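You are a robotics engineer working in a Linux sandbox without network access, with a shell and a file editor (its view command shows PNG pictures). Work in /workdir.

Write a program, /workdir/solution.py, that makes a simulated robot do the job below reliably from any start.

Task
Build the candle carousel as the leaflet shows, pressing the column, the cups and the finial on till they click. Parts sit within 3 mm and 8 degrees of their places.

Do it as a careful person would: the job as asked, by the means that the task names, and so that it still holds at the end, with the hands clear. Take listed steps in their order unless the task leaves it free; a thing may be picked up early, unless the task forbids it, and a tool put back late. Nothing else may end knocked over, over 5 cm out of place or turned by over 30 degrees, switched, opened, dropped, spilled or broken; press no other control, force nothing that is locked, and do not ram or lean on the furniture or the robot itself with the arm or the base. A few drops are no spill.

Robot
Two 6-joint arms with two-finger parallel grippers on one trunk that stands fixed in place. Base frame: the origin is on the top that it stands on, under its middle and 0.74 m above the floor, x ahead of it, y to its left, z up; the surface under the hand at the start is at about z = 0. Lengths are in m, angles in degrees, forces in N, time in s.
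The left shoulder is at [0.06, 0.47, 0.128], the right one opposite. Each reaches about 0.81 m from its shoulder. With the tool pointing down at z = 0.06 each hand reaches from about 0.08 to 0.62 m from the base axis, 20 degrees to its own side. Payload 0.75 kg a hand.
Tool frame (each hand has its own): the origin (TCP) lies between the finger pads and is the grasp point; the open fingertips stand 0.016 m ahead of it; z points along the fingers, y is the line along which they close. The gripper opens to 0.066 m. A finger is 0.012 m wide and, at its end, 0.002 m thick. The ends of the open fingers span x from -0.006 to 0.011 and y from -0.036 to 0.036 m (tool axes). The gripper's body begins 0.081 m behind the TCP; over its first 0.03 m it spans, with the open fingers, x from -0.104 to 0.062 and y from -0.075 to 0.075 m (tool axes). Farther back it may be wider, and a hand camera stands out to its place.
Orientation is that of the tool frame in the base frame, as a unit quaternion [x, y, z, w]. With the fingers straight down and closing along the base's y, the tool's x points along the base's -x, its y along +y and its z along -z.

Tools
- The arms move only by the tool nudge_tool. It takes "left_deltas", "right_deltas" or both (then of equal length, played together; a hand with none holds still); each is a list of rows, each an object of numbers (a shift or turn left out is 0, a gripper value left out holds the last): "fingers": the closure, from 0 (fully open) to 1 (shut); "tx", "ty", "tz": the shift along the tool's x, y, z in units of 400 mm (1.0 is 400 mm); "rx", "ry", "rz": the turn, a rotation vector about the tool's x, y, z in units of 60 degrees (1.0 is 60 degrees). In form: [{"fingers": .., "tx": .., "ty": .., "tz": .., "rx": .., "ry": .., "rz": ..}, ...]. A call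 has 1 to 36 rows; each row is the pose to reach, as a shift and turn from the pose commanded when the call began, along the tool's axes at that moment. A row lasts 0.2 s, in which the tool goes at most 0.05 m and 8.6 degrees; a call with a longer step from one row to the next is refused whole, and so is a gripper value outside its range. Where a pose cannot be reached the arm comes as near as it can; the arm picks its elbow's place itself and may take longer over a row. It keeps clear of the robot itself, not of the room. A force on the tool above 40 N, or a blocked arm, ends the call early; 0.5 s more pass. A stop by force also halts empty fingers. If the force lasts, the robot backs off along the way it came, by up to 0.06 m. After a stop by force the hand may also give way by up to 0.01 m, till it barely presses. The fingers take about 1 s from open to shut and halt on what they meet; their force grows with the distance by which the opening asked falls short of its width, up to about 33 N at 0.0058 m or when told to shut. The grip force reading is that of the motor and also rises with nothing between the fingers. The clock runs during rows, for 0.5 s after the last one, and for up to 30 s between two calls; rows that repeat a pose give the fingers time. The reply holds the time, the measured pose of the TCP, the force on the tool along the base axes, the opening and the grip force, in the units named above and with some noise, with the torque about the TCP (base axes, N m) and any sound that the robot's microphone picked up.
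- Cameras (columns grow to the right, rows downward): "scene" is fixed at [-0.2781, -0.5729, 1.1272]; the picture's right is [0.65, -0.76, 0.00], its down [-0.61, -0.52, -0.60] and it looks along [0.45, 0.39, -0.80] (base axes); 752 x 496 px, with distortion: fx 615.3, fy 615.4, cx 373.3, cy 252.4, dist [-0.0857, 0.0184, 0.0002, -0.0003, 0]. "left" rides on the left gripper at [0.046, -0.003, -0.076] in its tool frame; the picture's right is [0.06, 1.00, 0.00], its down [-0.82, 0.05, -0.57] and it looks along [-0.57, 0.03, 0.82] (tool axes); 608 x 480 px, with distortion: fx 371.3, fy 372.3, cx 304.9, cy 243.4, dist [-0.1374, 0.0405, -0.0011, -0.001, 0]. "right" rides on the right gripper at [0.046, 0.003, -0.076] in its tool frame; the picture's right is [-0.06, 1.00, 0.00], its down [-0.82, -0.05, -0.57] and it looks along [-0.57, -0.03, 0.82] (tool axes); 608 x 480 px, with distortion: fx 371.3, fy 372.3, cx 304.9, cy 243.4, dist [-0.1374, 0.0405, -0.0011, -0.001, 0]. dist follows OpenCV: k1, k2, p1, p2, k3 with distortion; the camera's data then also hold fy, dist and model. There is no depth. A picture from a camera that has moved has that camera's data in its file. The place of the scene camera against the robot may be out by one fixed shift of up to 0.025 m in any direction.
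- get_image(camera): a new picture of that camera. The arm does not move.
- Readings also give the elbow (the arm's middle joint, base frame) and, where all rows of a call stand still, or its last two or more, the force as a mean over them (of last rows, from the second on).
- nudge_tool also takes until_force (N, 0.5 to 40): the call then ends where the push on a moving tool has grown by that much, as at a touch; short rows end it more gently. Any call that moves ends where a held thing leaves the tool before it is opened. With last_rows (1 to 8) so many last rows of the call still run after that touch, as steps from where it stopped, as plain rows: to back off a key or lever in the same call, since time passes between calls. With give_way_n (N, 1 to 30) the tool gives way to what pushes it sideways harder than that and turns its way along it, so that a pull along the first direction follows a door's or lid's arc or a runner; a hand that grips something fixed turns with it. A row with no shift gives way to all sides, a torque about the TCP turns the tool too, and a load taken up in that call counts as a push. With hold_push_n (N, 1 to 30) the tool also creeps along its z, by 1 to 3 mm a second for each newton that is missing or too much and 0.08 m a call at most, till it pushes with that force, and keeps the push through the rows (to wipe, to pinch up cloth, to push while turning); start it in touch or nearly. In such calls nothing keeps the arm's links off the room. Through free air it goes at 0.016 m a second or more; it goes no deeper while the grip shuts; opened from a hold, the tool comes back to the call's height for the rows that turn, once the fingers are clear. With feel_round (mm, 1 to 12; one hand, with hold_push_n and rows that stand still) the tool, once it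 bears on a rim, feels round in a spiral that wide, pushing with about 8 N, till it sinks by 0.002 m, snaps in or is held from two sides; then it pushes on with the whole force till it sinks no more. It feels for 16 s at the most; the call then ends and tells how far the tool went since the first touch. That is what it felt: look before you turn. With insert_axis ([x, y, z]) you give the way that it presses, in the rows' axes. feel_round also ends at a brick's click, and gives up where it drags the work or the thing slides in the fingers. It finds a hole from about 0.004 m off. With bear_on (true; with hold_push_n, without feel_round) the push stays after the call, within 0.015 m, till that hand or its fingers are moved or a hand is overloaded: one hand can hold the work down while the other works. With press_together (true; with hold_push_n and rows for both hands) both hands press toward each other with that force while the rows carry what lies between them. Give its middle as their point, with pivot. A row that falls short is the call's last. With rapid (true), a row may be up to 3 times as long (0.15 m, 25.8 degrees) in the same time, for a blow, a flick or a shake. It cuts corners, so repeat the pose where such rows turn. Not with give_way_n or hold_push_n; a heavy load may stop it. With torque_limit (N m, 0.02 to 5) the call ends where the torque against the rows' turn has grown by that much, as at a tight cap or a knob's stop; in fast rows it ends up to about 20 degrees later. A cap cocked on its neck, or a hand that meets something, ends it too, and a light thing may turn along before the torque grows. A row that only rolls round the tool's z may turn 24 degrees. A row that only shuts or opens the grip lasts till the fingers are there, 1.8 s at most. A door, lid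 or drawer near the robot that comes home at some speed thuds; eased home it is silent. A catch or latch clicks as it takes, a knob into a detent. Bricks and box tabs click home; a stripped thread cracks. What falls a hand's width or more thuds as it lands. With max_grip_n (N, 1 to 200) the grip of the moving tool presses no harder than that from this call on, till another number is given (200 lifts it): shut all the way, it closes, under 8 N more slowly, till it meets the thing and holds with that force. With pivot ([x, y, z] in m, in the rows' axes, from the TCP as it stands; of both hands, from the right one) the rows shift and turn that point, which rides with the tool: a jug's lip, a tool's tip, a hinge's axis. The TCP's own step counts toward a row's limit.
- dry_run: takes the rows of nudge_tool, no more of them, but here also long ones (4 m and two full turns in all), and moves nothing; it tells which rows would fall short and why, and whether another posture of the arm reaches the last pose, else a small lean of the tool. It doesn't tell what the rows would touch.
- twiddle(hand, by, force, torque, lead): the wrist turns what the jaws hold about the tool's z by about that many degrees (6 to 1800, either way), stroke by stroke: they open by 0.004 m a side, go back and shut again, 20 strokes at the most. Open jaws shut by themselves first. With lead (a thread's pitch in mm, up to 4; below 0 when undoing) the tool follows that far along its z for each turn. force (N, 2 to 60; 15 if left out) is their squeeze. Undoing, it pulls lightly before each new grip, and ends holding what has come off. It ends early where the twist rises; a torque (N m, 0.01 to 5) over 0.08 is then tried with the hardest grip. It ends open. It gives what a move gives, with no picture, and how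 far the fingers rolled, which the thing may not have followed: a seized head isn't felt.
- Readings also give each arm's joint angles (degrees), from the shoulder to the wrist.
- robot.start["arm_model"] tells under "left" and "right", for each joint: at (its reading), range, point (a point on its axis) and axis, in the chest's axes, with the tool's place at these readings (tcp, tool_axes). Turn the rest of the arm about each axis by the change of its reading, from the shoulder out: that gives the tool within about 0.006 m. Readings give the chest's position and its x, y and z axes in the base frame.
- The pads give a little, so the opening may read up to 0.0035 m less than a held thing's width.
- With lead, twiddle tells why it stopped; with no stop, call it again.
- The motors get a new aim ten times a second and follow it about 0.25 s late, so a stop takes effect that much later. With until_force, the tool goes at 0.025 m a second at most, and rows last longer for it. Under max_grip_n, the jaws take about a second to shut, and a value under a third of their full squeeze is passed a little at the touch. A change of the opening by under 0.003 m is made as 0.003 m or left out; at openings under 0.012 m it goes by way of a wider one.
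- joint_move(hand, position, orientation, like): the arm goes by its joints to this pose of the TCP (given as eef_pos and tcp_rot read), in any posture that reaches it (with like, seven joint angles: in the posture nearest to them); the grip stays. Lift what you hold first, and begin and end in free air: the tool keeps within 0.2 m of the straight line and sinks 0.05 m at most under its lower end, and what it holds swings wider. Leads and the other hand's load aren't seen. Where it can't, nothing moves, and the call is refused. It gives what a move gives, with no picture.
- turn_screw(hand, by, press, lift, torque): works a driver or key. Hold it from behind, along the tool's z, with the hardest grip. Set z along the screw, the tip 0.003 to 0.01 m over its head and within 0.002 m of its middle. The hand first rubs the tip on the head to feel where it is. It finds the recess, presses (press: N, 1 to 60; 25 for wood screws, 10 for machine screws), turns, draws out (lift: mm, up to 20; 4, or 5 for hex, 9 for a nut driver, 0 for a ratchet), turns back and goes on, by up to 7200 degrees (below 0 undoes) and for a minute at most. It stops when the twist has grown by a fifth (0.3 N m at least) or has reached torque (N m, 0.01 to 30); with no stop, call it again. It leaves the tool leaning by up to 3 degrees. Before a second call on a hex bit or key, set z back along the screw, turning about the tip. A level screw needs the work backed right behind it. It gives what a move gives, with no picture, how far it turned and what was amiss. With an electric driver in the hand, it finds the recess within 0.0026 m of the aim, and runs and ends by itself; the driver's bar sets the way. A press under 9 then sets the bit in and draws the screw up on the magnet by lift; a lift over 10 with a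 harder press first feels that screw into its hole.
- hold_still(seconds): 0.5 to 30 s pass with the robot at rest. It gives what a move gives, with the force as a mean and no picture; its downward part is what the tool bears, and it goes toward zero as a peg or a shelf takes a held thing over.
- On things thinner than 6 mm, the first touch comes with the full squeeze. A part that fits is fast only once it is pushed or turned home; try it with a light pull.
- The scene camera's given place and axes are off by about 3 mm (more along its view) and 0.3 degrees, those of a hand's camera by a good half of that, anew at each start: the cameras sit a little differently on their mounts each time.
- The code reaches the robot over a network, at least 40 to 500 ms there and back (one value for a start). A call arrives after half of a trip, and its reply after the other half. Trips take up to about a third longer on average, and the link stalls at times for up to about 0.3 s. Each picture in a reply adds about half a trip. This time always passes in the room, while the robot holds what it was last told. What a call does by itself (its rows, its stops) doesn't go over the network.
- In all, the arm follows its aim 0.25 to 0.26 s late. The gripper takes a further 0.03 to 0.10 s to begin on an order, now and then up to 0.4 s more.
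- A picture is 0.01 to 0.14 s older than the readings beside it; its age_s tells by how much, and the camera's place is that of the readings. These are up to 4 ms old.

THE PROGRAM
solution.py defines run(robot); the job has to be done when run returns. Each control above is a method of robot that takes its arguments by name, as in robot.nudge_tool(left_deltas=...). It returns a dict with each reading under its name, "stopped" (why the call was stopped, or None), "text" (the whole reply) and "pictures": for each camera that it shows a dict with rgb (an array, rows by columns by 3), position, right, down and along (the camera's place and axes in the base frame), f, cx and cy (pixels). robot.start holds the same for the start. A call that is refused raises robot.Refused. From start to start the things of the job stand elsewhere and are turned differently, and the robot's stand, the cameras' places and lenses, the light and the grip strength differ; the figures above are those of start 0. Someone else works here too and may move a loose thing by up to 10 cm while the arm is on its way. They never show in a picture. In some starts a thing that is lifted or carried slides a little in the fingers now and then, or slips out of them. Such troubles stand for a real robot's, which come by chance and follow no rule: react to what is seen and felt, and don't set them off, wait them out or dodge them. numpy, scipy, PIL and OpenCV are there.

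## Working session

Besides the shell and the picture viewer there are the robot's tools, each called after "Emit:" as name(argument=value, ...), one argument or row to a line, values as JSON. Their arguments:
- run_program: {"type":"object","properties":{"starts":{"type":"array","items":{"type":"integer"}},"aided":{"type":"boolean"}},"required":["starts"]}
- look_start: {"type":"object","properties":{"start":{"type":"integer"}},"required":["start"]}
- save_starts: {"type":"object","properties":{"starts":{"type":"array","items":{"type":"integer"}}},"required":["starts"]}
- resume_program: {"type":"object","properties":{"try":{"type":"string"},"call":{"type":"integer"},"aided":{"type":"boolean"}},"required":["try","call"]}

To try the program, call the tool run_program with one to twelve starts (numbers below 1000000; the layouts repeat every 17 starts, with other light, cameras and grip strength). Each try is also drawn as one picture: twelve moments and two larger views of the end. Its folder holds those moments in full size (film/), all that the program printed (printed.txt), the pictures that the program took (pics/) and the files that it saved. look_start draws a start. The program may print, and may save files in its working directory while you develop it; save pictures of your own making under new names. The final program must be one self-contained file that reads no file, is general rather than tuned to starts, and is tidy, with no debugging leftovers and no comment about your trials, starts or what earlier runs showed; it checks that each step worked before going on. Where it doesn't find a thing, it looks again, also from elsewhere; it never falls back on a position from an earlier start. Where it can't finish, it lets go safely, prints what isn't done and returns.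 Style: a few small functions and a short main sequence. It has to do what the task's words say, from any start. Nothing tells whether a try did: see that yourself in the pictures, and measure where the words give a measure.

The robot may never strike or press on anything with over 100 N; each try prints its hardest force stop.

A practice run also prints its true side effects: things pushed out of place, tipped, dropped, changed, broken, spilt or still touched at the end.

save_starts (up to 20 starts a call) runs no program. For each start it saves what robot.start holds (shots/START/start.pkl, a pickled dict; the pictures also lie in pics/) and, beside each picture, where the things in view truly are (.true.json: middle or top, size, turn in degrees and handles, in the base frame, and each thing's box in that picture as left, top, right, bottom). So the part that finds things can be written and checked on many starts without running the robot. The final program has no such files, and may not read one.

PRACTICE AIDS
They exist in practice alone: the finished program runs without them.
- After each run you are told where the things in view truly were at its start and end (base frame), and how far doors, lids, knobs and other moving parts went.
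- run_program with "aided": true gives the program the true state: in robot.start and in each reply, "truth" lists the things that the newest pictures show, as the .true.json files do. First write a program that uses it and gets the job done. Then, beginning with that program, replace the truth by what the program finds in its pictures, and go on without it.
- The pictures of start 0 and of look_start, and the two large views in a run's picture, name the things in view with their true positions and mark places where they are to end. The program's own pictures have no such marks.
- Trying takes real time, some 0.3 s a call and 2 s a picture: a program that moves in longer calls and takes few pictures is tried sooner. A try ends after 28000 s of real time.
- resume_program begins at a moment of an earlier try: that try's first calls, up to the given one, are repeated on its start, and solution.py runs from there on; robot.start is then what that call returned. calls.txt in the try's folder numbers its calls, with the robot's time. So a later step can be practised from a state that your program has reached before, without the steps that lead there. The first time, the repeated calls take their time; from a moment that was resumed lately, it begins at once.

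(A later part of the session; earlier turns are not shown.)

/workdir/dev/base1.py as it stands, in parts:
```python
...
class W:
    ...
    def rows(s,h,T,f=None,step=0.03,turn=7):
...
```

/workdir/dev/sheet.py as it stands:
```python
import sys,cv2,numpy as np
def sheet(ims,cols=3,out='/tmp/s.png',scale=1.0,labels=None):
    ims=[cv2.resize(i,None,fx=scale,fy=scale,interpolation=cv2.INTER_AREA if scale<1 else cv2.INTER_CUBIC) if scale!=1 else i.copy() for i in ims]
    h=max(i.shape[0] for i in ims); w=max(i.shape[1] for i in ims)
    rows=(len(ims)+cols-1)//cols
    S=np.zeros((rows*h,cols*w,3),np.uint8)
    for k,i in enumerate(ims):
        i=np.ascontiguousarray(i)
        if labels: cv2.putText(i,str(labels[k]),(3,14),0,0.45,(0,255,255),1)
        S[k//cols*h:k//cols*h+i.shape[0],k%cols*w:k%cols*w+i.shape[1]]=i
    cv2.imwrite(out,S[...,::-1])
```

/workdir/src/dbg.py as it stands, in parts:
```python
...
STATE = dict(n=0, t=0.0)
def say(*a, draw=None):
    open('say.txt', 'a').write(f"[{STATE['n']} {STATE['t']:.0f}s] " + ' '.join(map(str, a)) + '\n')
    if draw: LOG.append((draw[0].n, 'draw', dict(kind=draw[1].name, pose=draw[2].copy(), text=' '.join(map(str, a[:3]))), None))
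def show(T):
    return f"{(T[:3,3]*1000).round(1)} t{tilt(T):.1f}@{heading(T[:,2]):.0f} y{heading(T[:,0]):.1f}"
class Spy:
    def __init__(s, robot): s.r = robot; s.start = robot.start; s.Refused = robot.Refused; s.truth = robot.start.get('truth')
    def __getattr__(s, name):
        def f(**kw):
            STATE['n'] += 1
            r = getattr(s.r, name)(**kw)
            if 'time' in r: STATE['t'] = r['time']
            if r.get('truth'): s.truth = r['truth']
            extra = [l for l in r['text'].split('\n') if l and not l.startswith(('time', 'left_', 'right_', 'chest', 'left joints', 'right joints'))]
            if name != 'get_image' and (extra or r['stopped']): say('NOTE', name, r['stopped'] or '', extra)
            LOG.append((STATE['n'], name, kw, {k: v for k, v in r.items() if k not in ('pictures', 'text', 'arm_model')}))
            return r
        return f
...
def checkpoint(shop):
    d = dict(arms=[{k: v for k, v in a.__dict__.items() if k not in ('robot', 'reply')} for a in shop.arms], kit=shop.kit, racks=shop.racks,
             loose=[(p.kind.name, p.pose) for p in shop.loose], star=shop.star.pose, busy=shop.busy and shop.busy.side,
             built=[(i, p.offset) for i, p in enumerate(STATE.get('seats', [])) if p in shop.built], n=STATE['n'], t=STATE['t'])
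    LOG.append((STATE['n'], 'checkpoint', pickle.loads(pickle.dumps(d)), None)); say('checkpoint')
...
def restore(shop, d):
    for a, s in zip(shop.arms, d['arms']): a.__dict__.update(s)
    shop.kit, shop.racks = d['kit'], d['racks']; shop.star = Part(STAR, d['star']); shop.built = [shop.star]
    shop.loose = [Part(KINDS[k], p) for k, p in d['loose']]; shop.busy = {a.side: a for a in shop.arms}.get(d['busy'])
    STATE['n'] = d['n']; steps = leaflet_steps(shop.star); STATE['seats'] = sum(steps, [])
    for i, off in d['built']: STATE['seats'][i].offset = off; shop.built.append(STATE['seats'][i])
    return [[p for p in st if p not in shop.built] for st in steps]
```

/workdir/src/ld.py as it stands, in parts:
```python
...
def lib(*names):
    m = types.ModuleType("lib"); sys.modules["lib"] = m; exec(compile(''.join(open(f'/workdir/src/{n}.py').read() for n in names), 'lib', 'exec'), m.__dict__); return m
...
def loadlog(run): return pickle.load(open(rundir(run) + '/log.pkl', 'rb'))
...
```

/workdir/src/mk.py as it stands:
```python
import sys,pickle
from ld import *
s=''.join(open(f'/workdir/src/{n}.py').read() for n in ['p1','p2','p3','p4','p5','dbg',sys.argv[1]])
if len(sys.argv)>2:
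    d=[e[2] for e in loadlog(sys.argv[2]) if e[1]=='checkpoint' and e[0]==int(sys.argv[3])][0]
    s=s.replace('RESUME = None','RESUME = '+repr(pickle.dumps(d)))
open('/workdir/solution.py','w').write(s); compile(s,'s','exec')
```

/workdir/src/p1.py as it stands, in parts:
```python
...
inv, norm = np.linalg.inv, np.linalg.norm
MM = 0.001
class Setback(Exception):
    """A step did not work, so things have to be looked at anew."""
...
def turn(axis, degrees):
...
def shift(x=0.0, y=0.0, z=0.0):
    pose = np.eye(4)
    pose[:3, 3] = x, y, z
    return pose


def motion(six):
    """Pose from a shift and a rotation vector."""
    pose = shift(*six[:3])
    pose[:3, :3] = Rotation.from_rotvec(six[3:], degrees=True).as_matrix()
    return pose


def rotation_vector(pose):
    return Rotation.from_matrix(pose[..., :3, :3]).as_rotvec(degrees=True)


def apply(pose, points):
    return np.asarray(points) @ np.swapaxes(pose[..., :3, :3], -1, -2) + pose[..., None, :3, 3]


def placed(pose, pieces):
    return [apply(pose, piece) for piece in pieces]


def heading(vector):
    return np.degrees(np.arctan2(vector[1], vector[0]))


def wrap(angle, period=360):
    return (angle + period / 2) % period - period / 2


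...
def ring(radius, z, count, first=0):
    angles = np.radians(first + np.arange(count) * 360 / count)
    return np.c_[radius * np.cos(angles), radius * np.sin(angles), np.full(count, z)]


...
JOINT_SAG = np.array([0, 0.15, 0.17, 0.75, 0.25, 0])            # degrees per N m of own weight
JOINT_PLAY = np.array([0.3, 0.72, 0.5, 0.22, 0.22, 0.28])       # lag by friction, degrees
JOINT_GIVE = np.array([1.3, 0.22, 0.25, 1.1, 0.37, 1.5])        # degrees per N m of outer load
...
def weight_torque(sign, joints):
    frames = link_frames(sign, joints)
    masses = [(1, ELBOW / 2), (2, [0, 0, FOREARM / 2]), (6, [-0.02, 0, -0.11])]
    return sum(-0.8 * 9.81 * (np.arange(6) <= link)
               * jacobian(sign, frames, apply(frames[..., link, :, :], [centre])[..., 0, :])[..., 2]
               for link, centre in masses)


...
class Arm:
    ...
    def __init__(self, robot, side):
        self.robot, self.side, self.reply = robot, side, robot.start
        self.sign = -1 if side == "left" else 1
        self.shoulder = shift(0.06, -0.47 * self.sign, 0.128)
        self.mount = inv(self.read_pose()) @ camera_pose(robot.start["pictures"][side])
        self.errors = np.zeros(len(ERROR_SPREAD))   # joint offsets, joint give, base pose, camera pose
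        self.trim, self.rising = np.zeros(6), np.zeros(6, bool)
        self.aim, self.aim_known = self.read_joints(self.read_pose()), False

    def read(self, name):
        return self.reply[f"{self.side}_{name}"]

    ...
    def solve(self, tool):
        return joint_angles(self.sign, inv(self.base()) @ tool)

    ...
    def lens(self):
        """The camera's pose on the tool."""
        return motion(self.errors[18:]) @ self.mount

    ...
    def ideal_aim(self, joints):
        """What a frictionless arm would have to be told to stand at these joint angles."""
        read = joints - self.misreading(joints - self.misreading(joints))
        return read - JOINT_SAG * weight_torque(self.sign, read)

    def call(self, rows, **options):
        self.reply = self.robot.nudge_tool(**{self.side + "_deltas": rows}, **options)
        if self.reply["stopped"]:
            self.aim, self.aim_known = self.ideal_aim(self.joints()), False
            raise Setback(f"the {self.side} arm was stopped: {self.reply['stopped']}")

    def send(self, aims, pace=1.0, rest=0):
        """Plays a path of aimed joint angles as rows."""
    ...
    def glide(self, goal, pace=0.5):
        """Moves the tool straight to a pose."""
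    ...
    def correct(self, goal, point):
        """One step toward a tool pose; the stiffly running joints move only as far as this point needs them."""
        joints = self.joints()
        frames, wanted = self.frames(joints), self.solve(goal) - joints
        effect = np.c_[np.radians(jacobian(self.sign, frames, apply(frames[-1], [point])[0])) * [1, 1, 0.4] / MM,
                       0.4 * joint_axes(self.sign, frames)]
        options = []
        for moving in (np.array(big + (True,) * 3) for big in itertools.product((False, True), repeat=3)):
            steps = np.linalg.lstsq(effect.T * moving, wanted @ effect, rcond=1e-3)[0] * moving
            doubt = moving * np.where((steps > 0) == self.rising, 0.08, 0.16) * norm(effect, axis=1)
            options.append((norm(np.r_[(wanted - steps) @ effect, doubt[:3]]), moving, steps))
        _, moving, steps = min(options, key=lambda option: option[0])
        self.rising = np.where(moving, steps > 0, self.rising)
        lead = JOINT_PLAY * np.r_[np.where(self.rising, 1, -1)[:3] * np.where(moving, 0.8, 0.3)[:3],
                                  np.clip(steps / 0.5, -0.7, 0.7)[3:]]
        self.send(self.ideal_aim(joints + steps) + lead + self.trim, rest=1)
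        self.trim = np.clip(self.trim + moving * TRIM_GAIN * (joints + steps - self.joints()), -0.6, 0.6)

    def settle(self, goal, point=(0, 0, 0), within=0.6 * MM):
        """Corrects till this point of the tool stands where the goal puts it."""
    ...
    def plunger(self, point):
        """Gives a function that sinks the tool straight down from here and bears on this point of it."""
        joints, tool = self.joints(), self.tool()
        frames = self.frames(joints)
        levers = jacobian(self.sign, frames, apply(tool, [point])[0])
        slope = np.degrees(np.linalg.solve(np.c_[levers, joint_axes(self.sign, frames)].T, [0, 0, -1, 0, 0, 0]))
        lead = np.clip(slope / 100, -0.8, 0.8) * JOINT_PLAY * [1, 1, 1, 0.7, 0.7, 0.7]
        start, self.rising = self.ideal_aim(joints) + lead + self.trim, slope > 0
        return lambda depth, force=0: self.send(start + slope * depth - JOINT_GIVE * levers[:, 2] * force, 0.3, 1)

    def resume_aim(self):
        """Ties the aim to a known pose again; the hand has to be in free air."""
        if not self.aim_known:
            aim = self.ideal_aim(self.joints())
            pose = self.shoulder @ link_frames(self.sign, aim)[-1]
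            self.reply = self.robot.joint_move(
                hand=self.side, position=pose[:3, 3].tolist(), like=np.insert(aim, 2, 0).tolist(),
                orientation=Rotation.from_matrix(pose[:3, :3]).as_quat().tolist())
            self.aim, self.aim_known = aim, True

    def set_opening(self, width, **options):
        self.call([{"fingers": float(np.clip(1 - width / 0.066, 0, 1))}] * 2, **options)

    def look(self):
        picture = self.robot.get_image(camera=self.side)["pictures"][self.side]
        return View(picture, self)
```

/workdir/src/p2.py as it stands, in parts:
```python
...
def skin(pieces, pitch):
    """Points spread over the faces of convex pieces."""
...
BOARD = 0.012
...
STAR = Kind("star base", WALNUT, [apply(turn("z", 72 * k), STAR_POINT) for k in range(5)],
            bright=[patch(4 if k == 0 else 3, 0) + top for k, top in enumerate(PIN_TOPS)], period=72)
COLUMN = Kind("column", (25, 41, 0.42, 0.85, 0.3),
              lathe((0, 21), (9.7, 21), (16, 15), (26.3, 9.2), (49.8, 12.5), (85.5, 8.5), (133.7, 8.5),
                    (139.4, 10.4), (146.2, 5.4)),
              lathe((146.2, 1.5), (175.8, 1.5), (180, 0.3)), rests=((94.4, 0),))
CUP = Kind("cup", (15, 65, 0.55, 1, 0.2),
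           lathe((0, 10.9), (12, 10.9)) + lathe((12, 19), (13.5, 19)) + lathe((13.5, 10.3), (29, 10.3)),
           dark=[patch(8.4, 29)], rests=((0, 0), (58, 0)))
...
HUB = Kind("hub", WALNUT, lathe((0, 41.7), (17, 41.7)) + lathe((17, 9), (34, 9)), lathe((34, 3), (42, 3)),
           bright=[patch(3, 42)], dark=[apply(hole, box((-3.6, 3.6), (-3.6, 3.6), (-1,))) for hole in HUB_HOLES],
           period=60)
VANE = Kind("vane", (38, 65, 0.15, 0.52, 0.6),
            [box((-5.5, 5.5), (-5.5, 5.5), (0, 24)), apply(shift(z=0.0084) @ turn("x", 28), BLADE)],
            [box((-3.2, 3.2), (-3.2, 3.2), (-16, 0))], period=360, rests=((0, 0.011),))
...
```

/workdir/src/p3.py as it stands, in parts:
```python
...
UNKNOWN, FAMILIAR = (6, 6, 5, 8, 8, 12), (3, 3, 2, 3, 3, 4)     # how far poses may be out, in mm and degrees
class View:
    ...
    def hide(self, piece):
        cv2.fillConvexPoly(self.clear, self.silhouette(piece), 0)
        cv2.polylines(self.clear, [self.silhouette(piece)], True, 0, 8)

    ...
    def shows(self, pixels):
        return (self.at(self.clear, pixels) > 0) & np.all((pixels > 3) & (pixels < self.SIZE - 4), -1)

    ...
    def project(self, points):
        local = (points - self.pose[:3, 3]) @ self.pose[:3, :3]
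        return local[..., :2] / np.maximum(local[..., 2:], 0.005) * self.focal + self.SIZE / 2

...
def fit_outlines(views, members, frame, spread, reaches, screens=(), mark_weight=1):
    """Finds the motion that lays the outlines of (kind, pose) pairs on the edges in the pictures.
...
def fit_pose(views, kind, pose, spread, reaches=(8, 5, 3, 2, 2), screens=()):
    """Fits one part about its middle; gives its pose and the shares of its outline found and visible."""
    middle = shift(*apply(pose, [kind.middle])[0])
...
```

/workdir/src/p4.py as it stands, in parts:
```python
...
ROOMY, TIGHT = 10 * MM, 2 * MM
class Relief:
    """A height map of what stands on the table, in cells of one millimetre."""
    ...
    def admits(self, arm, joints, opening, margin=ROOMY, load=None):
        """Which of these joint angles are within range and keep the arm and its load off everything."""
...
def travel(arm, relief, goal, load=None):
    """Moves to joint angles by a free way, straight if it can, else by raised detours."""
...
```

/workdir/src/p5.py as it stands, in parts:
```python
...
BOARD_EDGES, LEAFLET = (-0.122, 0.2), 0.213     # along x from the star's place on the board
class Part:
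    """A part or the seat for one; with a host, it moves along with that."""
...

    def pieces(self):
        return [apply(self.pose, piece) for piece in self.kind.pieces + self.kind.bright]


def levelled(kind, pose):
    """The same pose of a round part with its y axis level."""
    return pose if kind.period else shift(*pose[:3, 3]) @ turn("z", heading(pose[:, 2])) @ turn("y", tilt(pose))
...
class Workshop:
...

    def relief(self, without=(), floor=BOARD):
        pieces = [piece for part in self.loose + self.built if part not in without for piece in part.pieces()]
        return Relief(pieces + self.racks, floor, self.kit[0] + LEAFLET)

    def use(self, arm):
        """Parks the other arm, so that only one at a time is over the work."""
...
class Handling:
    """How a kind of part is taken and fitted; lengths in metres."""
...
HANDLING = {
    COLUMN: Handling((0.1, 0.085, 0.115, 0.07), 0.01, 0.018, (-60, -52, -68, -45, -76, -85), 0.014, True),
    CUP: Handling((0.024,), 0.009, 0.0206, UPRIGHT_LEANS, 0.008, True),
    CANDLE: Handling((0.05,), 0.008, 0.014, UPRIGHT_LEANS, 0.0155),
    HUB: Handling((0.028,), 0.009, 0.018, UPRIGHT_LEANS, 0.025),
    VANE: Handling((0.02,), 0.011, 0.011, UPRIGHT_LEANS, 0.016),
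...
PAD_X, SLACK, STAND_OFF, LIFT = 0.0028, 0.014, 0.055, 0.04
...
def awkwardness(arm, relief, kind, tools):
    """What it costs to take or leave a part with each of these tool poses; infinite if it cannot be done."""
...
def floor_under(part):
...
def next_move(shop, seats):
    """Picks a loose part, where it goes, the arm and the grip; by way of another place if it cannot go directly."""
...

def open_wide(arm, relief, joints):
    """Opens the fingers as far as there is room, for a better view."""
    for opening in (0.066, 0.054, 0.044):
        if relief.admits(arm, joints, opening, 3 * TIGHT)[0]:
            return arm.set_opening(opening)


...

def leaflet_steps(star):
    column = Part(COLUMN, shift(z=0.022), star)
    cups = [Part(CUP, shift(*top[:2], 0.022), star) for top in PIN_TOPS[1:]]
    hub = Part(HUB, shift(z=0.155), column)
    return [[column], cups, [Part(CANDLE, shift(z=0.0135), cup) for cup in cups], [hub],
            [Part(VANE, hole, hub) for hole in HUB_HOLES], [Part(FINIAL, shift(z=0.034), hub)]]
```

```bash
cd /workdir/src; cat ../runs/012_start*/say.txt; python t12.py 012_start2 012_start3
```

```text
84 iters [ 0 25 23 16  9  7  2  2]
glide lat pct50/80/95 [1.44 1.82 2.31] z 3.09 2.47 dz 3.24 2.35
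settled lat pct50/80/95 [0.43 0.63 0.76] z -0.15 0.95 dz 0.0 0.0
3mm lat pct50/80/95 [0.82 1.43 2.03] z -3.2 1.86 dz -3.05 1.6
6mm lat pct50/80/95 [0.82 1.36 2.09] z -5.97 2.14 dz -5.81 1.9
0 0.87; 15 1.04; 30 0.98; 45 0.87; 65 nan; [ 0.    0.04  0.05  0.04  0.08 -0.02] [0.   0.16 0.2  0.08 0.11 0.08]cat: '../runs/012_start*/say.txt': No such file or directory
/workdir/src/t12.py:7: RuntimeWarning: Mean of empty slice.
  for l in (0,15,30,45,65): print(l,np.linalg.norm(G[abs(lean)==l,2,:2],axis=1).mean().round(2),end='; ')
numpy/_core/_methods.py:144: RuntimeWarning: invalid value encountered in scalar divide
  ret = ret.dtype.type(ret / rcount)
```

```bash
cd /workdir/src; cat > t13.py <<'EOF'
from ld import *
m=lib('p1'); rows=[];F=[]
for r in ['012_start2','012_start3']+['010_start%d'%s for s in range(4)]:
    L=loadlog(r); R={e[0]:e[3] for e in L if e[1]=='nudge_tool'}; prev={}
    for e in L:
        if e[1]=='sent':
            d=e[2]; p=prev.get(d['side']); prev[d['side']]=d
            f=R[e[0]][d['side']+'_wrist_force']
            if r.startswith('012'): F.append([d['by']=='<lambda>',d['by']=='correct',*f])
            if p is not None and d['by'] in ('<lambda>','correct') and (r.startswith('012') or abs(f[2])<2.5):
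                rows.append(np.r_[d['q']-p['q'],d['aim']-d['ideal'],m.weight_torque(1,d['q']),d['side']=='left',int(r[-1])])
F=np.array(F,float); 
for k in (0,1): print('force',F[F[:,k]>0,2:].mean(0),F[F[:,k]>0,2:].std(0),np.percentile(F[F[:,k]>0,4],[1,50,95,99]))
A=np.array(rows)
for j in range(6):
    for sg in (1,-1):
        s=A[:,j]*sg>0.25; X=np.c_[np.ones(s.sum()),A[s,12+j]-A[s,12+j].mean()]; y=A[s,6+j]; c=np.linalg.lstsq(X,y,rcond=None)[0]
        print('j',j+1,sg,s.sum(),'tau',A[s,12+j].mean().round(2),A[s,12+j].std().round(2),'lag',c,'sd',y.std().round(2),(y-X@c).std().round(2),'by run/arm',np.array([y[(A[s,18]==a)&(A[s,19]==r)].mean() if ((A[s,18]==a)&(A[s,19]==r)).sum()>2 else np.nan for r in (0,2,3) for a in (0,1)]))
EOF
python t13.py
```

```text
force [1.3  0.09 1.31] [1.05 2.74 0.62] [-0.3   1.35  2.2   2.6 ]
force [0.16 0.42 0.18] [1.92 3.07 1.  ] [-2.28  0.25  1.6   2.18]
j 1 1 0 tau nan nan lag [0. 0.] sd nan nan by run/arm [nan nan nan nan nan nan]
j 1 -1 0 tau nan nan lag [0. 0.] sd nan nan by run/arm [nan nan nan nan nan nan]
j 2 1 97 tau 7.0 1.8 lag [0.56 0.02] sd 0.3 0.3 by run/arm [0.36 0.52 0.7  0.49 0.6  0.6 ]
j 2 -1 16 tau 5.73 2.45 lag [-0.54 -0.06] sd 0.26 0.21 by run/arm [-0.46   nan -0.52   nan -0.58   nan]
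j 3 1 209 tau 3.55 0.22 lag [ 0.29 -0.41] sd 0.37 0.36 by run/arm [-0.2   0.38  0.39  0.48  0.13  0.26]
j 3 -1 38 tau 3.65 0.27 lag [0.1  0.17] sd 0.84 0.84 by run/arm [ 0.57   nan -0.69  0.52 -0.09  0.  ]
j 4 1 49 tau -0.14 0.2 lag [ 0.04 -0.19] sd 0.16 0.16 by run/arm [ 0.14  0.03  0.06  0.09 -0.07 -0.07]
j 4 -1 60 tau -0.01 0.21 lag [0.01 0.16] sd 0.17 0.17 by run/arm [ 0.08 -0.04 -0.02  0.06 -0.02 -0.02]
j 5 1 59 tau 0.14 0.22 lag [-0.2  -0.31] sd 0.46 0.45 by run/arm [-0.42 -0.21 -0.08 -0.31 -0.04 -0.08]
j 5 -1 303 tau 0.04 0.18 lag [0.01 0.01] sd 0.24 0.24 by run/arm [ 0.07 -0.25 -0.02 -0.09  0.05  0.12]
j 6 1 66 tau 0.0 0.0 lag [ 0.18 -1.6 ] sd 0.21 0.21 by run/arm [0.29 0.26 0.09 0.2  0.07 0.24]
j 6 -1 93 tau 0.0 0.0 lag [-0.16 -9.23] sd 0.2 0.2 by run/arm [-0.18 -0.25 -0.12 -0.31 -0.08 -0.1 ]/workdir/src/t13.py:17: RuntimeWarning: Mean of empty slice.
  s=A[:,j]*sg>0.25; X=np.c_[np.ones(s.sum()),A[s,12+j]-A[s,12+j].mean()]; y=A[s,6+j]; c=np.linalg.lstsq(X,y,rcond=None)[0]
numpy/_core/_methods.py:144: RuntimeWarning: invalid value encountered in scalar divide
  ret = ret.dtype.type(ret / rcount)
/workdir/src/t13.py:18: RuntimeWarning: Mean of empty slice.
  print('j',j+1,sg,s.sum(),'tau',A[s,12+j].mean().round(2),A[s,12+j].std().round(2),'lag',c,'sd',y.std().round(2),(y-X@c).std().round(2),'by run/arm',np.array([y[(A[s,18]==a)&(A[s,19]==r)].mean() if ((A[s,18]==a)&(A[s,19]==r)).sum()>2 else np.nan for r in (0,2,3) for a in (0,1)]))
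numpy/_core/_methods.py:222: RuntimeWarning: Degrees of freedom <= 0 for slice
  ret = _var(a, axis=axis, dtype=dtype, out=out, ddof=ddof,
numpy/_core/_methods.py:180: RuntimeWarning: invalid value encountered in divide
  arrmean = um.true_divide(arrmean, div, out=arrmean,
numpy/_core/_methods.py:214: RuntimeWarning: invalid value encountered in scalar divide
  ret = ret.dtype.type(ret / rcount)
```

```bash
cd /workdir/src; python - <<'EOF'
s=open('p1.py').read()
s=s.replace("JOINT_PLAY = np.array([0.3, 0.72, 0.5, 0.22, 0.22, 0.28])       #","JOINT_PLAY = np.array([0.3, 0.72, 0.5, 0.12, 0.08, 0.26])       #")
s=s.replace('''        lead = JOINT_PLAY * np.r_[np.where(self.rising, 1, -1)[:3] * np.where(moving, 0.8, 0.3)[:3],
                                  np.clip(steps / 0.5, -0.7, 0.7)[3:]]
''','''        lead = np.where(self.rising, JOINT_PLAY, -JOINT_PLAY) * np.where(moving, 0.8, 0.3)
''')
s=s.replace("lead = np.clip(slope / 100, -0.8, 0.8) * JOINT_PLAY * [1, 1, 1, 0.7, 0.7, 0.7]","lead = np.clip(slope / 100, -0.8, 0.8) * JOINT_PLAY")
s=s.replace('''    def resume_aim(self):''','''    def relax(self):
        """Takes the push off the tool."""
        self.send(self.ideal_aim(self.joints()) + self.trim, 0.3)

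    def resume_aim(self):''')
s=s.replace('''        self.reply = self.robot.nudge_tool(**{self.side + "_deltas": rows}, **options)
''','''        self.reply = self.robot.nudge_tool(**{self.side + "_deltas": rows}, **options)
        self.clicks += "snap" in self.reply["text"] or "click" in self.reply["text"]
''')
s=s.replace("self.trim, self.rising = np.zeros(6), np.zeros(6, bool)","self.trim, self.rising, self.clicks = np.zeros(6), np.zeros(6, bool), 0")
open('p1.py','w').write(s)

s=open('p5.py').read()
a=s.index('def open_wide('); 
head=s[:a]
head=head.replace('''    def pieces(self):
        return [apply(self.pose, piece) for piece in self.kind.pieces + self.kind.bright]
''','''    def pieces(self):
        return placed(self.pose, self.kind.pieces + self.kind.bright)

    def rides_on(self, other):
        return self is other or (self.host is not None and self.host.rides_on(other))
''')
head=head.replace('''    def relief(self, without=(), floor=BOARD):
        pieces = [piece for part in self.loose + self.built if part not in without for piece in part.pieces()]
        return Relief(pieces + self.racks, floor, self.kit[0] + LEAFLET)
''','''    def pieces(self, without=()):
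        return self.racks + [piece for part in self.loose + self.built if part not in without for piece in part.pieces()]

    def relief(self, without=(), floor=BOARD):
        return Relief(self.pieces(without), floor, self.kit[0] + LEAFLET)
''')
head=head.replace("Handling((0.1, 0.085, 0.115, 0.07), 0.01, 0.018,","Handling((0.08, 0.092, 0.105, 0.068), 0.01, 0.018,")
open('p5.py','w').write(head)
open('p6.py','w').write('''
# ------------------------------------------------------- taking and fitting

NEAR_REACHES = (16, 10, 6, 4, 3, 2, 2)          # how far edges are sought in close views, pixels, round by round
HOST_SPREAD = {STAR: (3, 3, 1, 0.1, 0.1, 2), CUP: (0.7, 0.7, 0.3, 0.5, 0.5, 0),
               COLUMN: (0.5, 0.5, 0.5, 1, 1, 0), HUB: (1.5, 1.5, 1.5, 2, 2, 10)}


def open_wide(arm, relief):
    """Opens the fingers as far as there is room, for a better view."""
    for opening in (0.066, 0.054, 0.044):
        if relief.admits(arm, arm.joints(), opening, 3 * TIGHT)[0]:
            return arm.set_opening(opening)


def refit(shop, part, views):
    """Updates a loose part's pose from close by; it counts as missing if the last picture lacks it."""
    screens = shop.pieces([part])
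    pose, _, _ = fit_pose(views, part.kind, part.pose, FAMILIAR, NEAR_REACHES, screens)
    _, share, shown = fit_pose(views[-1:], part.kind, pose, FAMILIAR, (3, 2), screens)
    say("refit", part.kind.name, f"{share:.2f} {shown:.2f}", (pose - part.pose)[:3, 3] / MM, show(pose), draw=(views[-1], part.kind, pose))
    if share < 0.55:
        shop.loose.remove(part)
        raise Setback(f"a {part.kind.name} is not where it was")
    part.pose = pose


def nearest_grip(part, tool, grip):
    """The tool pose for a grip, turned about a round part's axis to lie nearest to the given one."""
    tools = part.pose @ turn("z", np.arange(0, 360, part.kind.period or 1)) @ grip
    return tools[norm(rotation_vector(inv(tool) @ tools), axis=1).argmin()]


def squared(kind, held):
    """The pose in the hand that a part takes when the pads close on it."""
    pad = np.array([PAD_X, 0, HANDLING[kind].pad])
    height = apply(inv(held), [pad])[0, 2]
    axis = held[:3, 2]
    swing = np.cross(axis, axis * [1, 0, 1] / norm(axis[::2]))
    centre = apply(held, [[0, 0, height]])[0]
    held = shift(*centre * [1, 0, 1]) @ motion(np.r_[0, 0, 0, np.degrees(swing)]) @ shift(*-centre) @ held
    return held @ turn("z", wrap(heading(held[1, :2]), 90)) if kind is VANE else held


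def check_hold(arm, kind, held):
    """Measures how a part lies in the hand; gives that pose and the picture with the part masked."""
    if arm.read("opening") < HANDLING[kind].width - 6 * MM:
        raise Setback(f"the {kind.name} is not in the hand")
    view, fits = arm.look(), []
    tool, frame = view.pose @ inv(arm.lens()), shift(PAD_X, 0, HANDLING[kind].pad)
    frame = tool @ frame @ turn("y", np.degrees(np.arctan2(held[0, 2], held[2, 2])))
    for slide, swing in itertools.product((0, -5 * MM, 5 * MM, -10 * MM), (0, 12, -12, 25, -25)):
        pose = frame @ shift(z=slide) @ turn("y", swing) @ inv(frame) @ tool @ held
        change, share, shown = fit_outlines([view], [(kind, pose)], frame, (1.5, 0.7, 1.5, 0.7, 3, 2 * bool(kind.period)), NEAR_REACHES)
        fits.append((share, change @ pose))
        if share > 0.8:
            break
    share, pose = max(fits, key=lambda fit: fit[0])
    say("hold", kind.name, f"{share:.2f} {shown:.2f} {len(fits)} open {arm.read('opening')}", (inv(tool) @ pose - held)[:3, 3] / MM, rotation_vector(inv(tool) @ pose @ inv(held)), draw=(view, kind, pose))
    for piece in placed(pose, kind.pieces):
        view.hide(piece)
    return inv(tool) @ pose, view


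def take(shop, arm, part, grip):
    """Picks a loose part up; gives its pose in the hand."""
    kind, relief, tool = part.kind, shop.relief([part], floor_under(part)), part.pose @ grip
    opening = HANDLING[kind].width + SLACK
    travel(arm, shop.relief(), arm.solve(tool @ shift(z=-STAND_OFF)))
    open_wide(arm, relief)
    views = [arm.look()]
    refit(shop, part, views)
    tool = nearest_grip(part, tool, grip)
    arm.set_opening(opening)
    arm.glide(tool @ shift(z=-0.022))
    views.append(arm.look())
    refit(shop, part, views)
    tool = nearest_grip(part, tool, grip)
    arm.settle(tool @ shift(z=-0.017), within=1.5 * MM)
    arm.glide(tool @ shift(z=-0.003), 0.25)
    n = STATE['n']
    arm.settle(tool, within=0.8 * MM)
    say("grasp err", (inv(tool) @ arm.tool())[:3, 3] / MM, STATE['n'] - n, arm.read("wrist_force"), arm.joints())
    held = squared(kind, inv(arm.tool()) @ part.pose)
    arm.set_opening(0)
    say("closed", arm.read("opening"), arm.read("finger_force"), (inv(tool) @ arm.tool())[:3, 3] / MM)
    shop.loose.remove(part)
    arm.glide(shift(z=LIFT) @ tool, 0.25)
    return held


def best_spin(shop, arm, seat, held):
    """The turn about the seat's axis, as far as the part allows one, that suits the arm best."""
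    spins = turn("z", np.arange(0, 360, seat.kind.period or 5))
    costs = awkwardness(arm, shop.relief(floor=floor_under(seat)), seat.kind, seat.pose @ spins @ inv(held))
    if np.isinf(costs.min()):
        raise Setback(f"the {seat.kind.name} cannot be set down as it is held")
    return spins[costs.argmin()]


def spy_on_host(shop, arm, seat, tool, view, load):
    """Moves to where the camera sees the seat and its host past the fingers and the held part."""
    dice = np.random.default_rng(0)
    steps = dice.uniform([-70, -90, -90, 0, -35, 0], [20, 90, 20, 0, 15, 0], (600, 6)) * dice.random((600, 1))
    tools = np.array([tool @ motion(step * [MM, MM, MM, 1, 1, 1]) for step in steps])
    rim = apply(seat.pose, np.r_[ring(0.016, 0, 12), ring(0.004, HANDLING[seat.kind].entry, 12)])
    host = apply(seat.host.pose, skin(seat.host.kind.pieces, 15 * MM))
    relief, joints, merit = shop.relief(), arm.solve(tools), -norm(steps, axis=1) / 400
    for index, camera in enumerate(tools @ arm.lens()):
        view.pose = camera
        merit[index] += 0.7 * view.shows(view.project(rim)).mean() + view.shows(view.project(host)).mean()
    merit[~relief.admits(arm, joints, arm.read("opening"), ROOMY, load)] = -np.inf
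    say("spy", steps[merit.argmax()], merit.max())
    if np.isinf(merit.max()):
        raise Setback(f"the seat of the {seat.kind.name} cannot be looked at")
    travel(arm, relief, joints[merit.argmax()], load)


def refit_host(shop, host, views):
    """Updates the pose of a built part together with all that rides on it."""
    group = [part for part in shop.built if part.rides_on(host)]
    frame, fits = host.pose, []
    for swing in (0, 15, -15, 30, -30, 45, -45) if host.kind is HUB else (0,):
        start = frame @ turn("z", swing) @ inv(frame)
        change, share, shown = fit_outlines(views, [(part.kind, start @ part.pose) for part in group], frame,
                                            HOST_SPREAD[host.kind], NEAR_REACHES[1:], shop.pieces(group), 3)
        fits.append((share, change @ start @ host.pose))
    share, pose = max(fits, key=lambda fit: fit[0])
    say("host", host.kind.name, f"{share:.2f} {shown:.2f}", (pose - host.pose)[:3, 3] / MM, show(pose), np.array([f[0] * 100 for f in fits]), draw=(views[-1], host.kind, pose))
    if share < 0.45 and shown > 0.05:
        raise Setback(f"the {host.kind.name} is not where it was")
    host.pose = pose


def sink(arm, kind, tip, gap):
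    """Lowers the held part till it is held up, presses it if it has to click; tells whether it went home."""
    plunge, (start, clicks) = arm.plunger(tip), (gap(), arm.clicks)
    for depth in np.arange(3 * MM, start[2] + 6 * MM, 2.5 * MM):
        plunge(depth)
        say(f"  down {depth / MM:.1f}", gap() / MM, arm.read("wrist_force"))
        if arm.read("wrist_force")[2] > 4:
            break
    if not HANDLING[kind].clicks:
        return gap()[2] < HANDLING[kind].entry / 3
    for force in range(8, 40, 4):
        if arm.clicks > clicks or arm.read("wrist_force")[2] > 32 or norm((gap() - start)[:2]) > 5 * MM:
            break
        plunge(start[2] - gap()[2] + MM, force)
        say(f"  push {force}", gap() / MM, arm.read("wrist_force"), arm.read("moment"))
    return arm.clicks > clicks


def insert(arm, kind, seat_pose, held):
    """Tries spot after spot round the seat, the likeliest first, till the held part goes in."""
    how, foot = HANDLING[kind], np.array([0, 0, kind.corners[:, 2].min()])
    spots = np.mgrid[-4:4.1:0.5, -4:4.1:0.5].reshape(2, -1).T * MM
    odds = np.exp(-norm(spots, axis=1) / (0.9 * MM))

    def tool_over(spot, height):
        return seat_pose @ shift(*spot, how.entry + height) @ inv(held)

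    def gap():
        return apply(inv(seat_pose) @ arm.tool() @ held, [foot])[0] - foot

    for attempt in range(3 if how.clicks else 16):
        spot = spots[odds.argmax()]
        arm.glide(tool_over(spot, 7 * MM), 0.25)
        if how.clicks or attempt % 4 == 0:
            held, _ = check_hold(arm, kind, held)
        tip = apply(held, [foot])[0]
        n = STATE['n']
        arm.settle(tool_over(spot, 3.5 * MM), tip)
        say("hover", spot / MM, gap() / MM, STATE['n'] - n, arm.joints())
        home = sink(arm, kind, tip, gap)
        odds *= 1 - 0.9 * np.exp(-(norm(spots - gap()[:2], axis=1) / MM) ** 2)
        arm.relax()
        if home:
            return
    raise Setback(f"the {kind.name} does not go into its seat")


def let_go(arm, kind):
    arm.set_opening(HANDLING[kind].width + SLACK)
    arm.glide(arm.tool() @ shift(z=-STAND_OFF), 0.3)


def fit(shop, arm, seat, held):
    """Carries the held part to a seat, puts it in and lets go."""
    kind = seat.kind
    held, view = check_hold(arm, kind, held)
    spin, load = best_spin(shop, arm, seat, held), apply(held, skin(kind.pieces, 6 * MM))
    if seat.host:
        spy_on_host(shop, arm, seat, shift(z=LIFT) @ seat.pose @ spin @ inv(held), view, load)
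        held, view = check_hold(arm, kind, held)
        if seat.host.kind in (CUP, COLUMN):
            refit_host(shop, shop.star, [view])
        refit_host(shop, seat.host, [view])
    travel(arm, shop.relief(floor=floor_under(seat)), arm.solve(shift(z=LIFT) @ seat.pose @ spin @ inv(held)), load)
    if seat.host:
        insert(arm, kind, seat.pose @ spin, held)
    else:
        arm.glide(shift(z=5 * MM) @ seat.pose @ spin @ inv(held), 0.25)
        arm.plunger(np.zeros(3))(5 * MM)
    let_go(arm, kind)
    open_wide(arm, shop.relief())
    view = arm.look()
    pose, share, shown = fit_pose([view], kind, seat.pose @ spin, FAMILIAR, NEAR_REACHES, shop.pieces())
    say("placed", kind.name, f"{share:.2f} {shown:.2f}", (inv(seat.pose) @ pose)[:3, 3] / MM, rotation_vector(inv(seat.pose @ spin) @ pose), draw=(view, kind, pose))
    return pose


def fill(shop, seats):
    """Does one step of the leaflet."""
    while seats:
        part, seat, number, grip = next_move(shop, seats)
        arm = shop.arms[number]
        say("MOVE", part.kind.name, arm.side, "from", show(part.pose), "to", show(seat.pose), seat in seats, "lean", round(np.degrees(np.arctan2(-grip[2, 0], -grip[2, 2]))))
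        shop.use(arm)
        pose = fit(shop, arm, seat, take(shop, arm, part, grip))
        if seat in seats:
            seats.remove(seat)
            shop.built.append(seat)
        else:
            shop.loose.append(Part(part.kind, levelled(part.kind, pose)))
        checkpoint(shop)


'''+s[s.index('def leaflet_steps('):])
s=open('mk.py').read().replace("'p5',","'p5','p6',"); open('mk.py','w').write(s)
EOF
python mk.py x3 010_start0 360; grep -n "^360\|^ *360" ../runs/010_start0/calls.txt | cut -c1-200
```

```text
360:360 582.1 s get_image
```

Emit:
resume_program(
  try="010_start0",
  call=360,
  aided=true,
)

```text
start 0: the program crashed; ended at 582 s after 0 calls; force stops 0; side effects: none; picture: runs/013_start0/film.png
truly, at the start (base frame, m): star base middle [0.337, -0.042, 0.03], turned -90.0 degrees; carousel candle middle [0.303, 0.321, 0.059], turned -90.0 degrees; carousel candle middle [0.303, 0.277, 0.059], turned -90.0 degrees; carousel candle middle [0.303, 0.233, 0.059], turned -90.0 degrees; carousel candle middle [0.303, 0.189, 0.059], turned -90.0 degrees; carousel candle middle [0.303, 0.145, 0.059], turned -90.0 degrees; fan hub middle [0.468, -0.177, 0.033], turned -90.0 degrees; fan vane middle [0.443, 0.32, 0.041], turned 0.0 degrees; fan vane middle [0.443, 0.258, 0.041], turned 0.0 degrees; fan vane middle [0.443, 0.196, 0.041], turned 0.0 degrees; fan vane middle [0.443, -0.28, 0.041], turned 0.0 degrees; fan vane middle [0.443, -0.342, 0.041], turned 0.0 degrees; fan vane middle [0.443, -0.404, 0.041], turned 0.0 degrees; centre column middle [0.394, 0.115, 0.027], turned -168.0 degrees; candle cup middle [0.166, -0.192, 0.015], turned 157.0 degrees; candle cup middle [0.371, -0.212, 0.027], turned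 55.0 degrees
truly, at the end (base frame, m): star base middle [0.337, -0.042, 0.03], turned -90.0 degrees; carousel candle middle [0.303, 0.321, 0.059], turned -90.0 degrees; carousel candle middle [0.303, 0.277, 0.059], turned -90.0 degrees; carousel candle middle [0.303, 0.233, 0.059], turned -90.0 degrees; carousel candle middle [0.303, 0.189, 0.059], turned -90.0 degrees; carousel candle middle [0.303, 0.145, 0.059], turned -90.0 degrees; fan hub middle [0.468, -0.177, 0.033], turned -90.0 degrees; fan vane middle [0.443, 0.32, 0.041], turned 0.0 degrees; fan vane middle [0.443, 0.258, 0.041], turned 0.0 degrees; fan vane middle [0.443, 0.196, 0.041], turned 0.0 degrees; fan vane middle [0.443, -0.28, 0.041], turned 0.0 degrees; fan vane middle [0.443, -0.342, 0.041], turned 0.0 degrees; fan vane middle [0.443, -0.404, 0.041], turned 0.0 degrees; centre column middle [0.327, -0.042, 0.124], turned 40.0 degrees; candle cup middle [0.354, 0.038, 0.049], turned -126.0 degrees; candle cup middle [0.353, -0.122, 0.049], turned 37.0 degrees
Traceback (most recent call last):
  File "solution.py", line 1297, in run
    robot = Spy(robot); shop = Workshop(robot)
                               ~~~~~~~~^^^^^^^
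  File "solution.py", line 851, in __init__
    self.arms = [Arm(robot, "left"), Arm(robot, "right")]
                 ~~~^^^^^^^^^^^^^^^
  File "solution.py", line 154, in __init__
    self.mount = inv(self.read_pose()) @ camera_pose(robot.start["pictures"][side])
                                                     ~~~~~~~~~~~~~~~~~~~~~~~^^^^^^
KeyError: 'left'
```

```bash
cd /workdir/src; python - <<'EOF'
s=open('dbg.py').read()
s=s.replace("class Spy:\n    def __init__(s, robot): s.r = robot; s.start = robot.start;","""class Spy:
    def __init__(s, robot):
        s.r = robot; s.start = robot.start
        if 'left' not in robot.start.get('pictures', {}):
            fake = dict(position=[0, 0, 0], right=[1, 0, 0], down=[0, 1, 0], along=[0, 0, 1])
            s.start = {**robot.hold_still(seconds=0.5), 'pictures': dict(left=fake, right=fake)}
       """)
s=s.replace("    for a, s in zip(shop.arms, d['arms']): a.__dict__.update(s)","    for a, s in zip(shop.arms, d['arms']): a.__dict__.update(s); a.rising = a.rising.astype(bool)")
s=s.replace("STATE['n'] = d['n'];","STATE['n'] = d['n'] + 1;")
open('dbg.py','w').write(s)
EOF
sed -n 10,22p dbg.py; python mk.py x3 010_start0 360
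```

```text
    if draw: LOG.append((draw[0].n, 'draw', dict(kind=draw[1].name, pose=draw[2].copy(), text=' '.join(map(str, a[:3]))), None))
def show(T):
    return f"{(T[:3,3]*1000).round(1)} t{tilt(T):.1f}@{heading(T[:,2]):.0f} y{heading(T[:,0]):.1f}"
class Spy:
    def __init__(s, robot):
        s.r = robot; s.start = robot.start
        if 'left' not in robot.start.get('pictures', {}):
            fake = dict(position=[0, 0, 0], right=[1, 0, 0], down=[0, 1, 0], along=[0, 0, 1])
            s.start = {**robot.hold_still(seconds=0.5), 'pictures': dict(left=fake, right=fake)}
        s.Refused = robot.Refused; s.truth = robot.start.get('truth')
    def __getattr__(s, name):
        def f(**kw):
            STATE['n'] += 1
```

Emit:
resume_program(
  try="010_start0",
  call=360,
  aided=true,
)

```text
start 0: the program ran to its end; ended at 1387 s after 658 calls; force stops 0; side effects: carousel vane is still touched; picture: runs/014_start0/film.png
truly, at the start (base frame, m): star base middle [0.337, -0.042, 0.03], turned -90.0 degrees; carousel candle middle [0.303, 0.321, 0.059], turned -90.0 degrees; carousel candle middle [0.303, 0.277, 0.059], turned -90.0 degrees; carousel candle middle [0.303, 0.233, 0.059], turned -90.0 degrees; carousel candle middle [0.303, 0.189, 0.059], turned -90.0 degrees; carousel candle middle [0.303, 0.145, 0.059], turned -90.0 degrees; fan hub middle [0.468, -0.177, 0.033], turned -90.0 degrees; fan vane middle [0.443, 0.32, 0.041], turned 0.0 degrees; fan vane middle [0.443, 0.258, 0.041], turned 0.0 degrees; fan vane middle [0.443, 0.196, 0.041], turned 0.0 degrees; fan vane middle [0.443, -0.28, 0.041], turned 0.0 degrees; fan vane middle [0.443, -0.342, 0.041], turned 0.0 degrees; fan vane middle [0.443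, -0.404, 0.041], turned 0.0 degrees; centre column middle [0.394, 0.115, 0.027], turned -168.0 degrees; candle cup middle [0.166, -0.192, 0.015], turned 157.0 degrees; candle cup middle [0.371, -0.212, 0.027], turned 55.0 degrees
truly, at the end (base frame, m): star base middle [0.336, -0.042, 0.03], turned -90.0 degrees; carousel candle middle [0.354, 0.038, 0.086], turned -24.0 degrees; carousel candle middle [0.26, 0.008, 0.086], turned 18.0 degrees; carousel candle middle [0.259, -0.09, 0.086], turned -30.0 degrees; carousel candle middle [0.411, -0.042, 0.086], turned 156.0 degrees; carousel candle middle [0.352, -0.122, 0.086], turned -50.0 degrees; fan hub middle [0.327, -0.042, 0.207], turned 133.0 degrees; fan vane middle [0.349, 0.026, 0.208], turned 73.0 degrees; fan vane middle [0.279, 0.01, 0.209], turned 133.0 degrees; fan vane middle [0.443, 0.198, 0.041], turned 0.0 degrees; fan vane middle [0.397, -0.026, 0.205], turned 13.0 degrees; fan vane middle [0.376, -0.094, 0.202], turned -47.0 degrees; fan vane middle [0.322, -0.112, 0.224], turned -94.0 degrees; centre column middle [0.327, -0.042, 0.124], turned 40.0 degrees; candle cup middle [0.354, 0.038, 0.049], turned -126.0 degrees; candle cup middle [0.353, -0.122, 0.049], turned 37.0 degrees
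```

```bash
cd /workdir/runs; grep -v "checkpoint\|spy\|closed" 014_start0/say.txt | awk '/MOVE hub/{exit} {print}' | grep -v "down" | cut -c1-150 | head -70
```

```text
[361 0s] MOVE candle right from [303.9 147.1  19.7] t0.4@159 y159.4 to [ 355.7 -119.9   47.2] t0.0@-162 y0.2 True lean 30
[365 591s] refit candle 0.96 0.72 [0.2 0.3 0.9] [304.1 147.3  20.7] t0.1@-104 y159.6
[368 594s] refit candle 0.87 0.61 [-0.1 -0.8  0. ] [304.  146.6  20.7] t0.4@84 y159.9
[372 599s] grasp err [ 0.6 -0.6  1.1] 2 [-1.9, -3.0, 0.3] [68.2 48.5 47.4  0.3 54.2 -1.8]
[375 603s] hold candle 0.87 0.66 1 open 0.0125 [-1.7 -0.8  0.4] [ 0.5 -0.2 -0.3]
[377 607s] hold candle 0.81 0.67 6 open 0.0125 [-0.1  0.5  0.8] [-0.4  0.6  0.2]
[377 607s] host star base 0.77 0.40 [-0.5  0.7  0.6] [329.1 -39.3  12.3] t0.1@87 y-0.1 [76.8]
[377 607s] host cup 0.97 0.99 [ 0.1  0.  -0.1] [ 355.1 -119.2   34.3] t0.4@102 y-0.1 [97.1]
[380 611s] hold candle 0.84 0.67 1 open 0.0125 [ 0.2 -0.  -0.8] [ 0.1 -0.6 -0.1]
[383 614s] hover [0. 0.] [ 0.4 -0.5 19.1] 3 [ 37.4  15.1  95.5  32.8  63.6 -86.1]
[397 629s] placed candle 0.87 0.74 [ 0.4 -2.  -0.2] [ 1.1  0.1 -0. ]
[397 629s] MOVE candle left from [303.5 191.3  19.6] t0.2@-165 y-165.0 to [413.1 -39.4  47.8] t0.1@87 y-0.1 True lean -30
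[403 644s] refit candle 1.00 0.77 [-0.4  0.1  0.8] [303.2 191.5  20.4] t0.2@-179 y-164.8
[406 647s] refit candle 1.00 0.84 [0.  0.  0.1] [303.2 191.5  20.5] t0.2@-166 y-164.5
[410 652s] grasp err [ 0.6 -0.2  0.1] 2 [0.7, -1.2, -1.6] [ 65.9   6.  118.5 -37.5  56.9 -77.1]
[413 655s] hold candle 1.00 0.41 1 open 0.0125 [-0.3  0.3  0.3] [0.  0.1 0. ]
[417 666s] hold candle 1.00 0.41 1 open 0.0125 [ 0.   0.  -0.1] [ 0. -0.  0.]
[417 666s] host star base 0.89 0.20 [ 0.2 -0.2  0.9] [329.4 -39.6  13.2] t0.0@-15 y0.1 [89.3]
[417 666s] host cup 1.00 0.99 [ 0.1 -0.1  0.1] [413.4 -39.5  35.2] t0.2@105 y0.1 [100.]
[420 670s] hold candle 1.00 0.42 1 open 0.0125 [-0.4  0.   0.4] [ 0.  -0.1  0. ]
[425 675s] hover [0. 0.] [-0.3  0.5 16.8] 5 [ 47.3  42.4  50.   25.9  69.1 122.4]
[438 690s] placed candle 0.91 0.79 [ 0.2 -0.3 -0.5] [-0.2  0.   0.1]
[438 690s] MOVE candle left from [302.8 234.7  19.4] t0.4@84 y84.1 to [261.5 -89.1  48.7] t0.0@-15 y0.1 True lean -15
[441 695s] refit candle 1.00 0.99 [-0.  -0.1  0.7] [302.8 234.6  20. ] t0.2@43 y84.0
[444 698s] refit candle 1.00 0.83 [0.5 0.1 0.7] [303.3 234.8  20.7] t0.2@179 y84.6
[447 702s] grasp err [-0.2 -0.1  1. ] 1 [0.2, 0.7, 1.1] [ 36.   -1.8 123.4  16.2  51.6 110.1]
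[450 706s] hold candle 0.82 0.42 12 open 0.0126 [ 4.9  1.  -2.6] [-0.1  2.4 -0. ]
[455 719s] hold candle 1.00 0.38 1 open 0.0126 [-3.4 -0.7 -0.5] [ 0.6 -3.3  0.1]
[455 719s] host star base 0.81 0.09 [-0.5 -0.4 -0.1] [328.9 -39.9  13.1] t0.1@171 y-0.1 [81.2]
[455 719s] host cup 1.00 0.99 [0.2 0.1 0.1] [261.1 -89.2  35.1] t0.8@-158 y-0.1 [100.]
[458 722s] hold candle 0.92 0.38 1 open 0.0126 [-0.2  0.1  0.2] [-0. -0. -0.]
[462 727s] hover [0. 0.] [-0.3 -0.4 18.3] 4 [  73.9   41.3   48.6  -10.    77.1 -141.1]
[474 740s] placed candle 0.79 0.98 [-0.   1.5 -0.8] [ 0.7  0.5 -0.2]
[474 740s] MOVE candle left from [304.9 325.7  19.5] t3.7@-141 y-140.7 to [354.9  39.9  48.6] t0.1@171 y-0.1 True lean 0
[477 746s] refit candle 1.00 0.76 [-0.5 -1.2  0.2] [304.4 324.5  19.8] t2.6@-133 y-140.7
[480 749s] refit candle 0.99 0.75 [-1.9 -2.   0.7] [302.5 322.5  20.5] t0.3@46 y-141.1
[483 753s] grasp err [-0.2 -0.4  1.2] 1 [1.0, -1.0, 1.3] [  31.4   -6.9  127.7    0.7   58.8 -110.1]
[486 756s] hold candle 0.95 0.53 1 open 0.0126 [-0.1  1.1 -0. ] [-0.5  0.5  0. ]
[488 761s] hold candle 0.86 0.53 1 open 0.0126 [-0.  -0.1 -0.5] [ 0.2 -0.3 -0. ]
[488 761s] host star base 0.81 0.29 [ 0.5  0.4 -0.6] [329.4 -39.6  12.5] t0.1@-143 y0.1 [81.5]
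[488 761s] host cup 0.96 0.93 [ 0.1 -0.1  0.1] [355.3  40.2  34.7] t0.1@103 y0.1 [96.1]
[491 764s] hold candle 0.86 0.53 1 open 0.0126 [ 0.1  0.  -0.2] [-0.1 -0.1  0. ]
[493 766s] hover [0. 0.] [ 0.4 -0.5 17.8] 2 [ 55.7  35.8  56.3   0.3  87.8 -19.3]
[506 781s] placed candle 0.96 0.77 [-0.2  0.4  0.4] [ 0.1 -0.4  0.1]
[506 781s] MOVE candle left from [305.5 279.3  18.8] t3.0@-178 y-177.7 to [261.4   9.7  47.9] t0.1@-143 y0.1 True lean 0
[510 788s] refit candle 0.99 0.74 [-1.9  0.5  0.6] [303.6 279.8  19.5] t2.4@-172 y-177.8
[513 791s] refit candle 1.00 0.74 [-2.1 -0.3  1.7] [301.5 279.5  21.1] t0.1@-8 y-177.4
[518 797s] grasp err [ 0.1 -0.   0.1] 0 [-0.3, -0.3, 1.4] [  38.5   -2.6  122.4    0.3   60.4 -139. ]
[521 801s] hold candle 0.94 0.54 1 open 0.0125 [0.5 1.5 0.2] [-0.9  0.3  0. ]
[524 806s] hold candle 0.88 0.54 1 open 0.0125 [-0.  -0.1 -0.1] [ 0.  -0.1 -0. ]
[524 806s] host star base 0.89 0.31 [-0.1  0.1 -0.3] [329.3 -39.5  12.2] t0.1@102 y0.2 [89.]
[524 806s] host cup 0.96 0.99 [-0.  -0.   0.1] [261.2   9.8  34.2] t0.0@-173 y0.2 [95.7]
[527 810s] hold candle 0.90 0.55 1 open 0.0125 [ 0.1 -0.1 -0. ] [ 0.1  0.1 -0. ]
[529 812s] hover [0. 0.] [-0.5  0.4 20. ] 2 [66.  30.4 64.9  1.1 83.9 -3.9]
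[544 828s] placed candle 0.78 0.77 [-0.3  0.3  0.1] [-0.5 -0.2  0.2]
```

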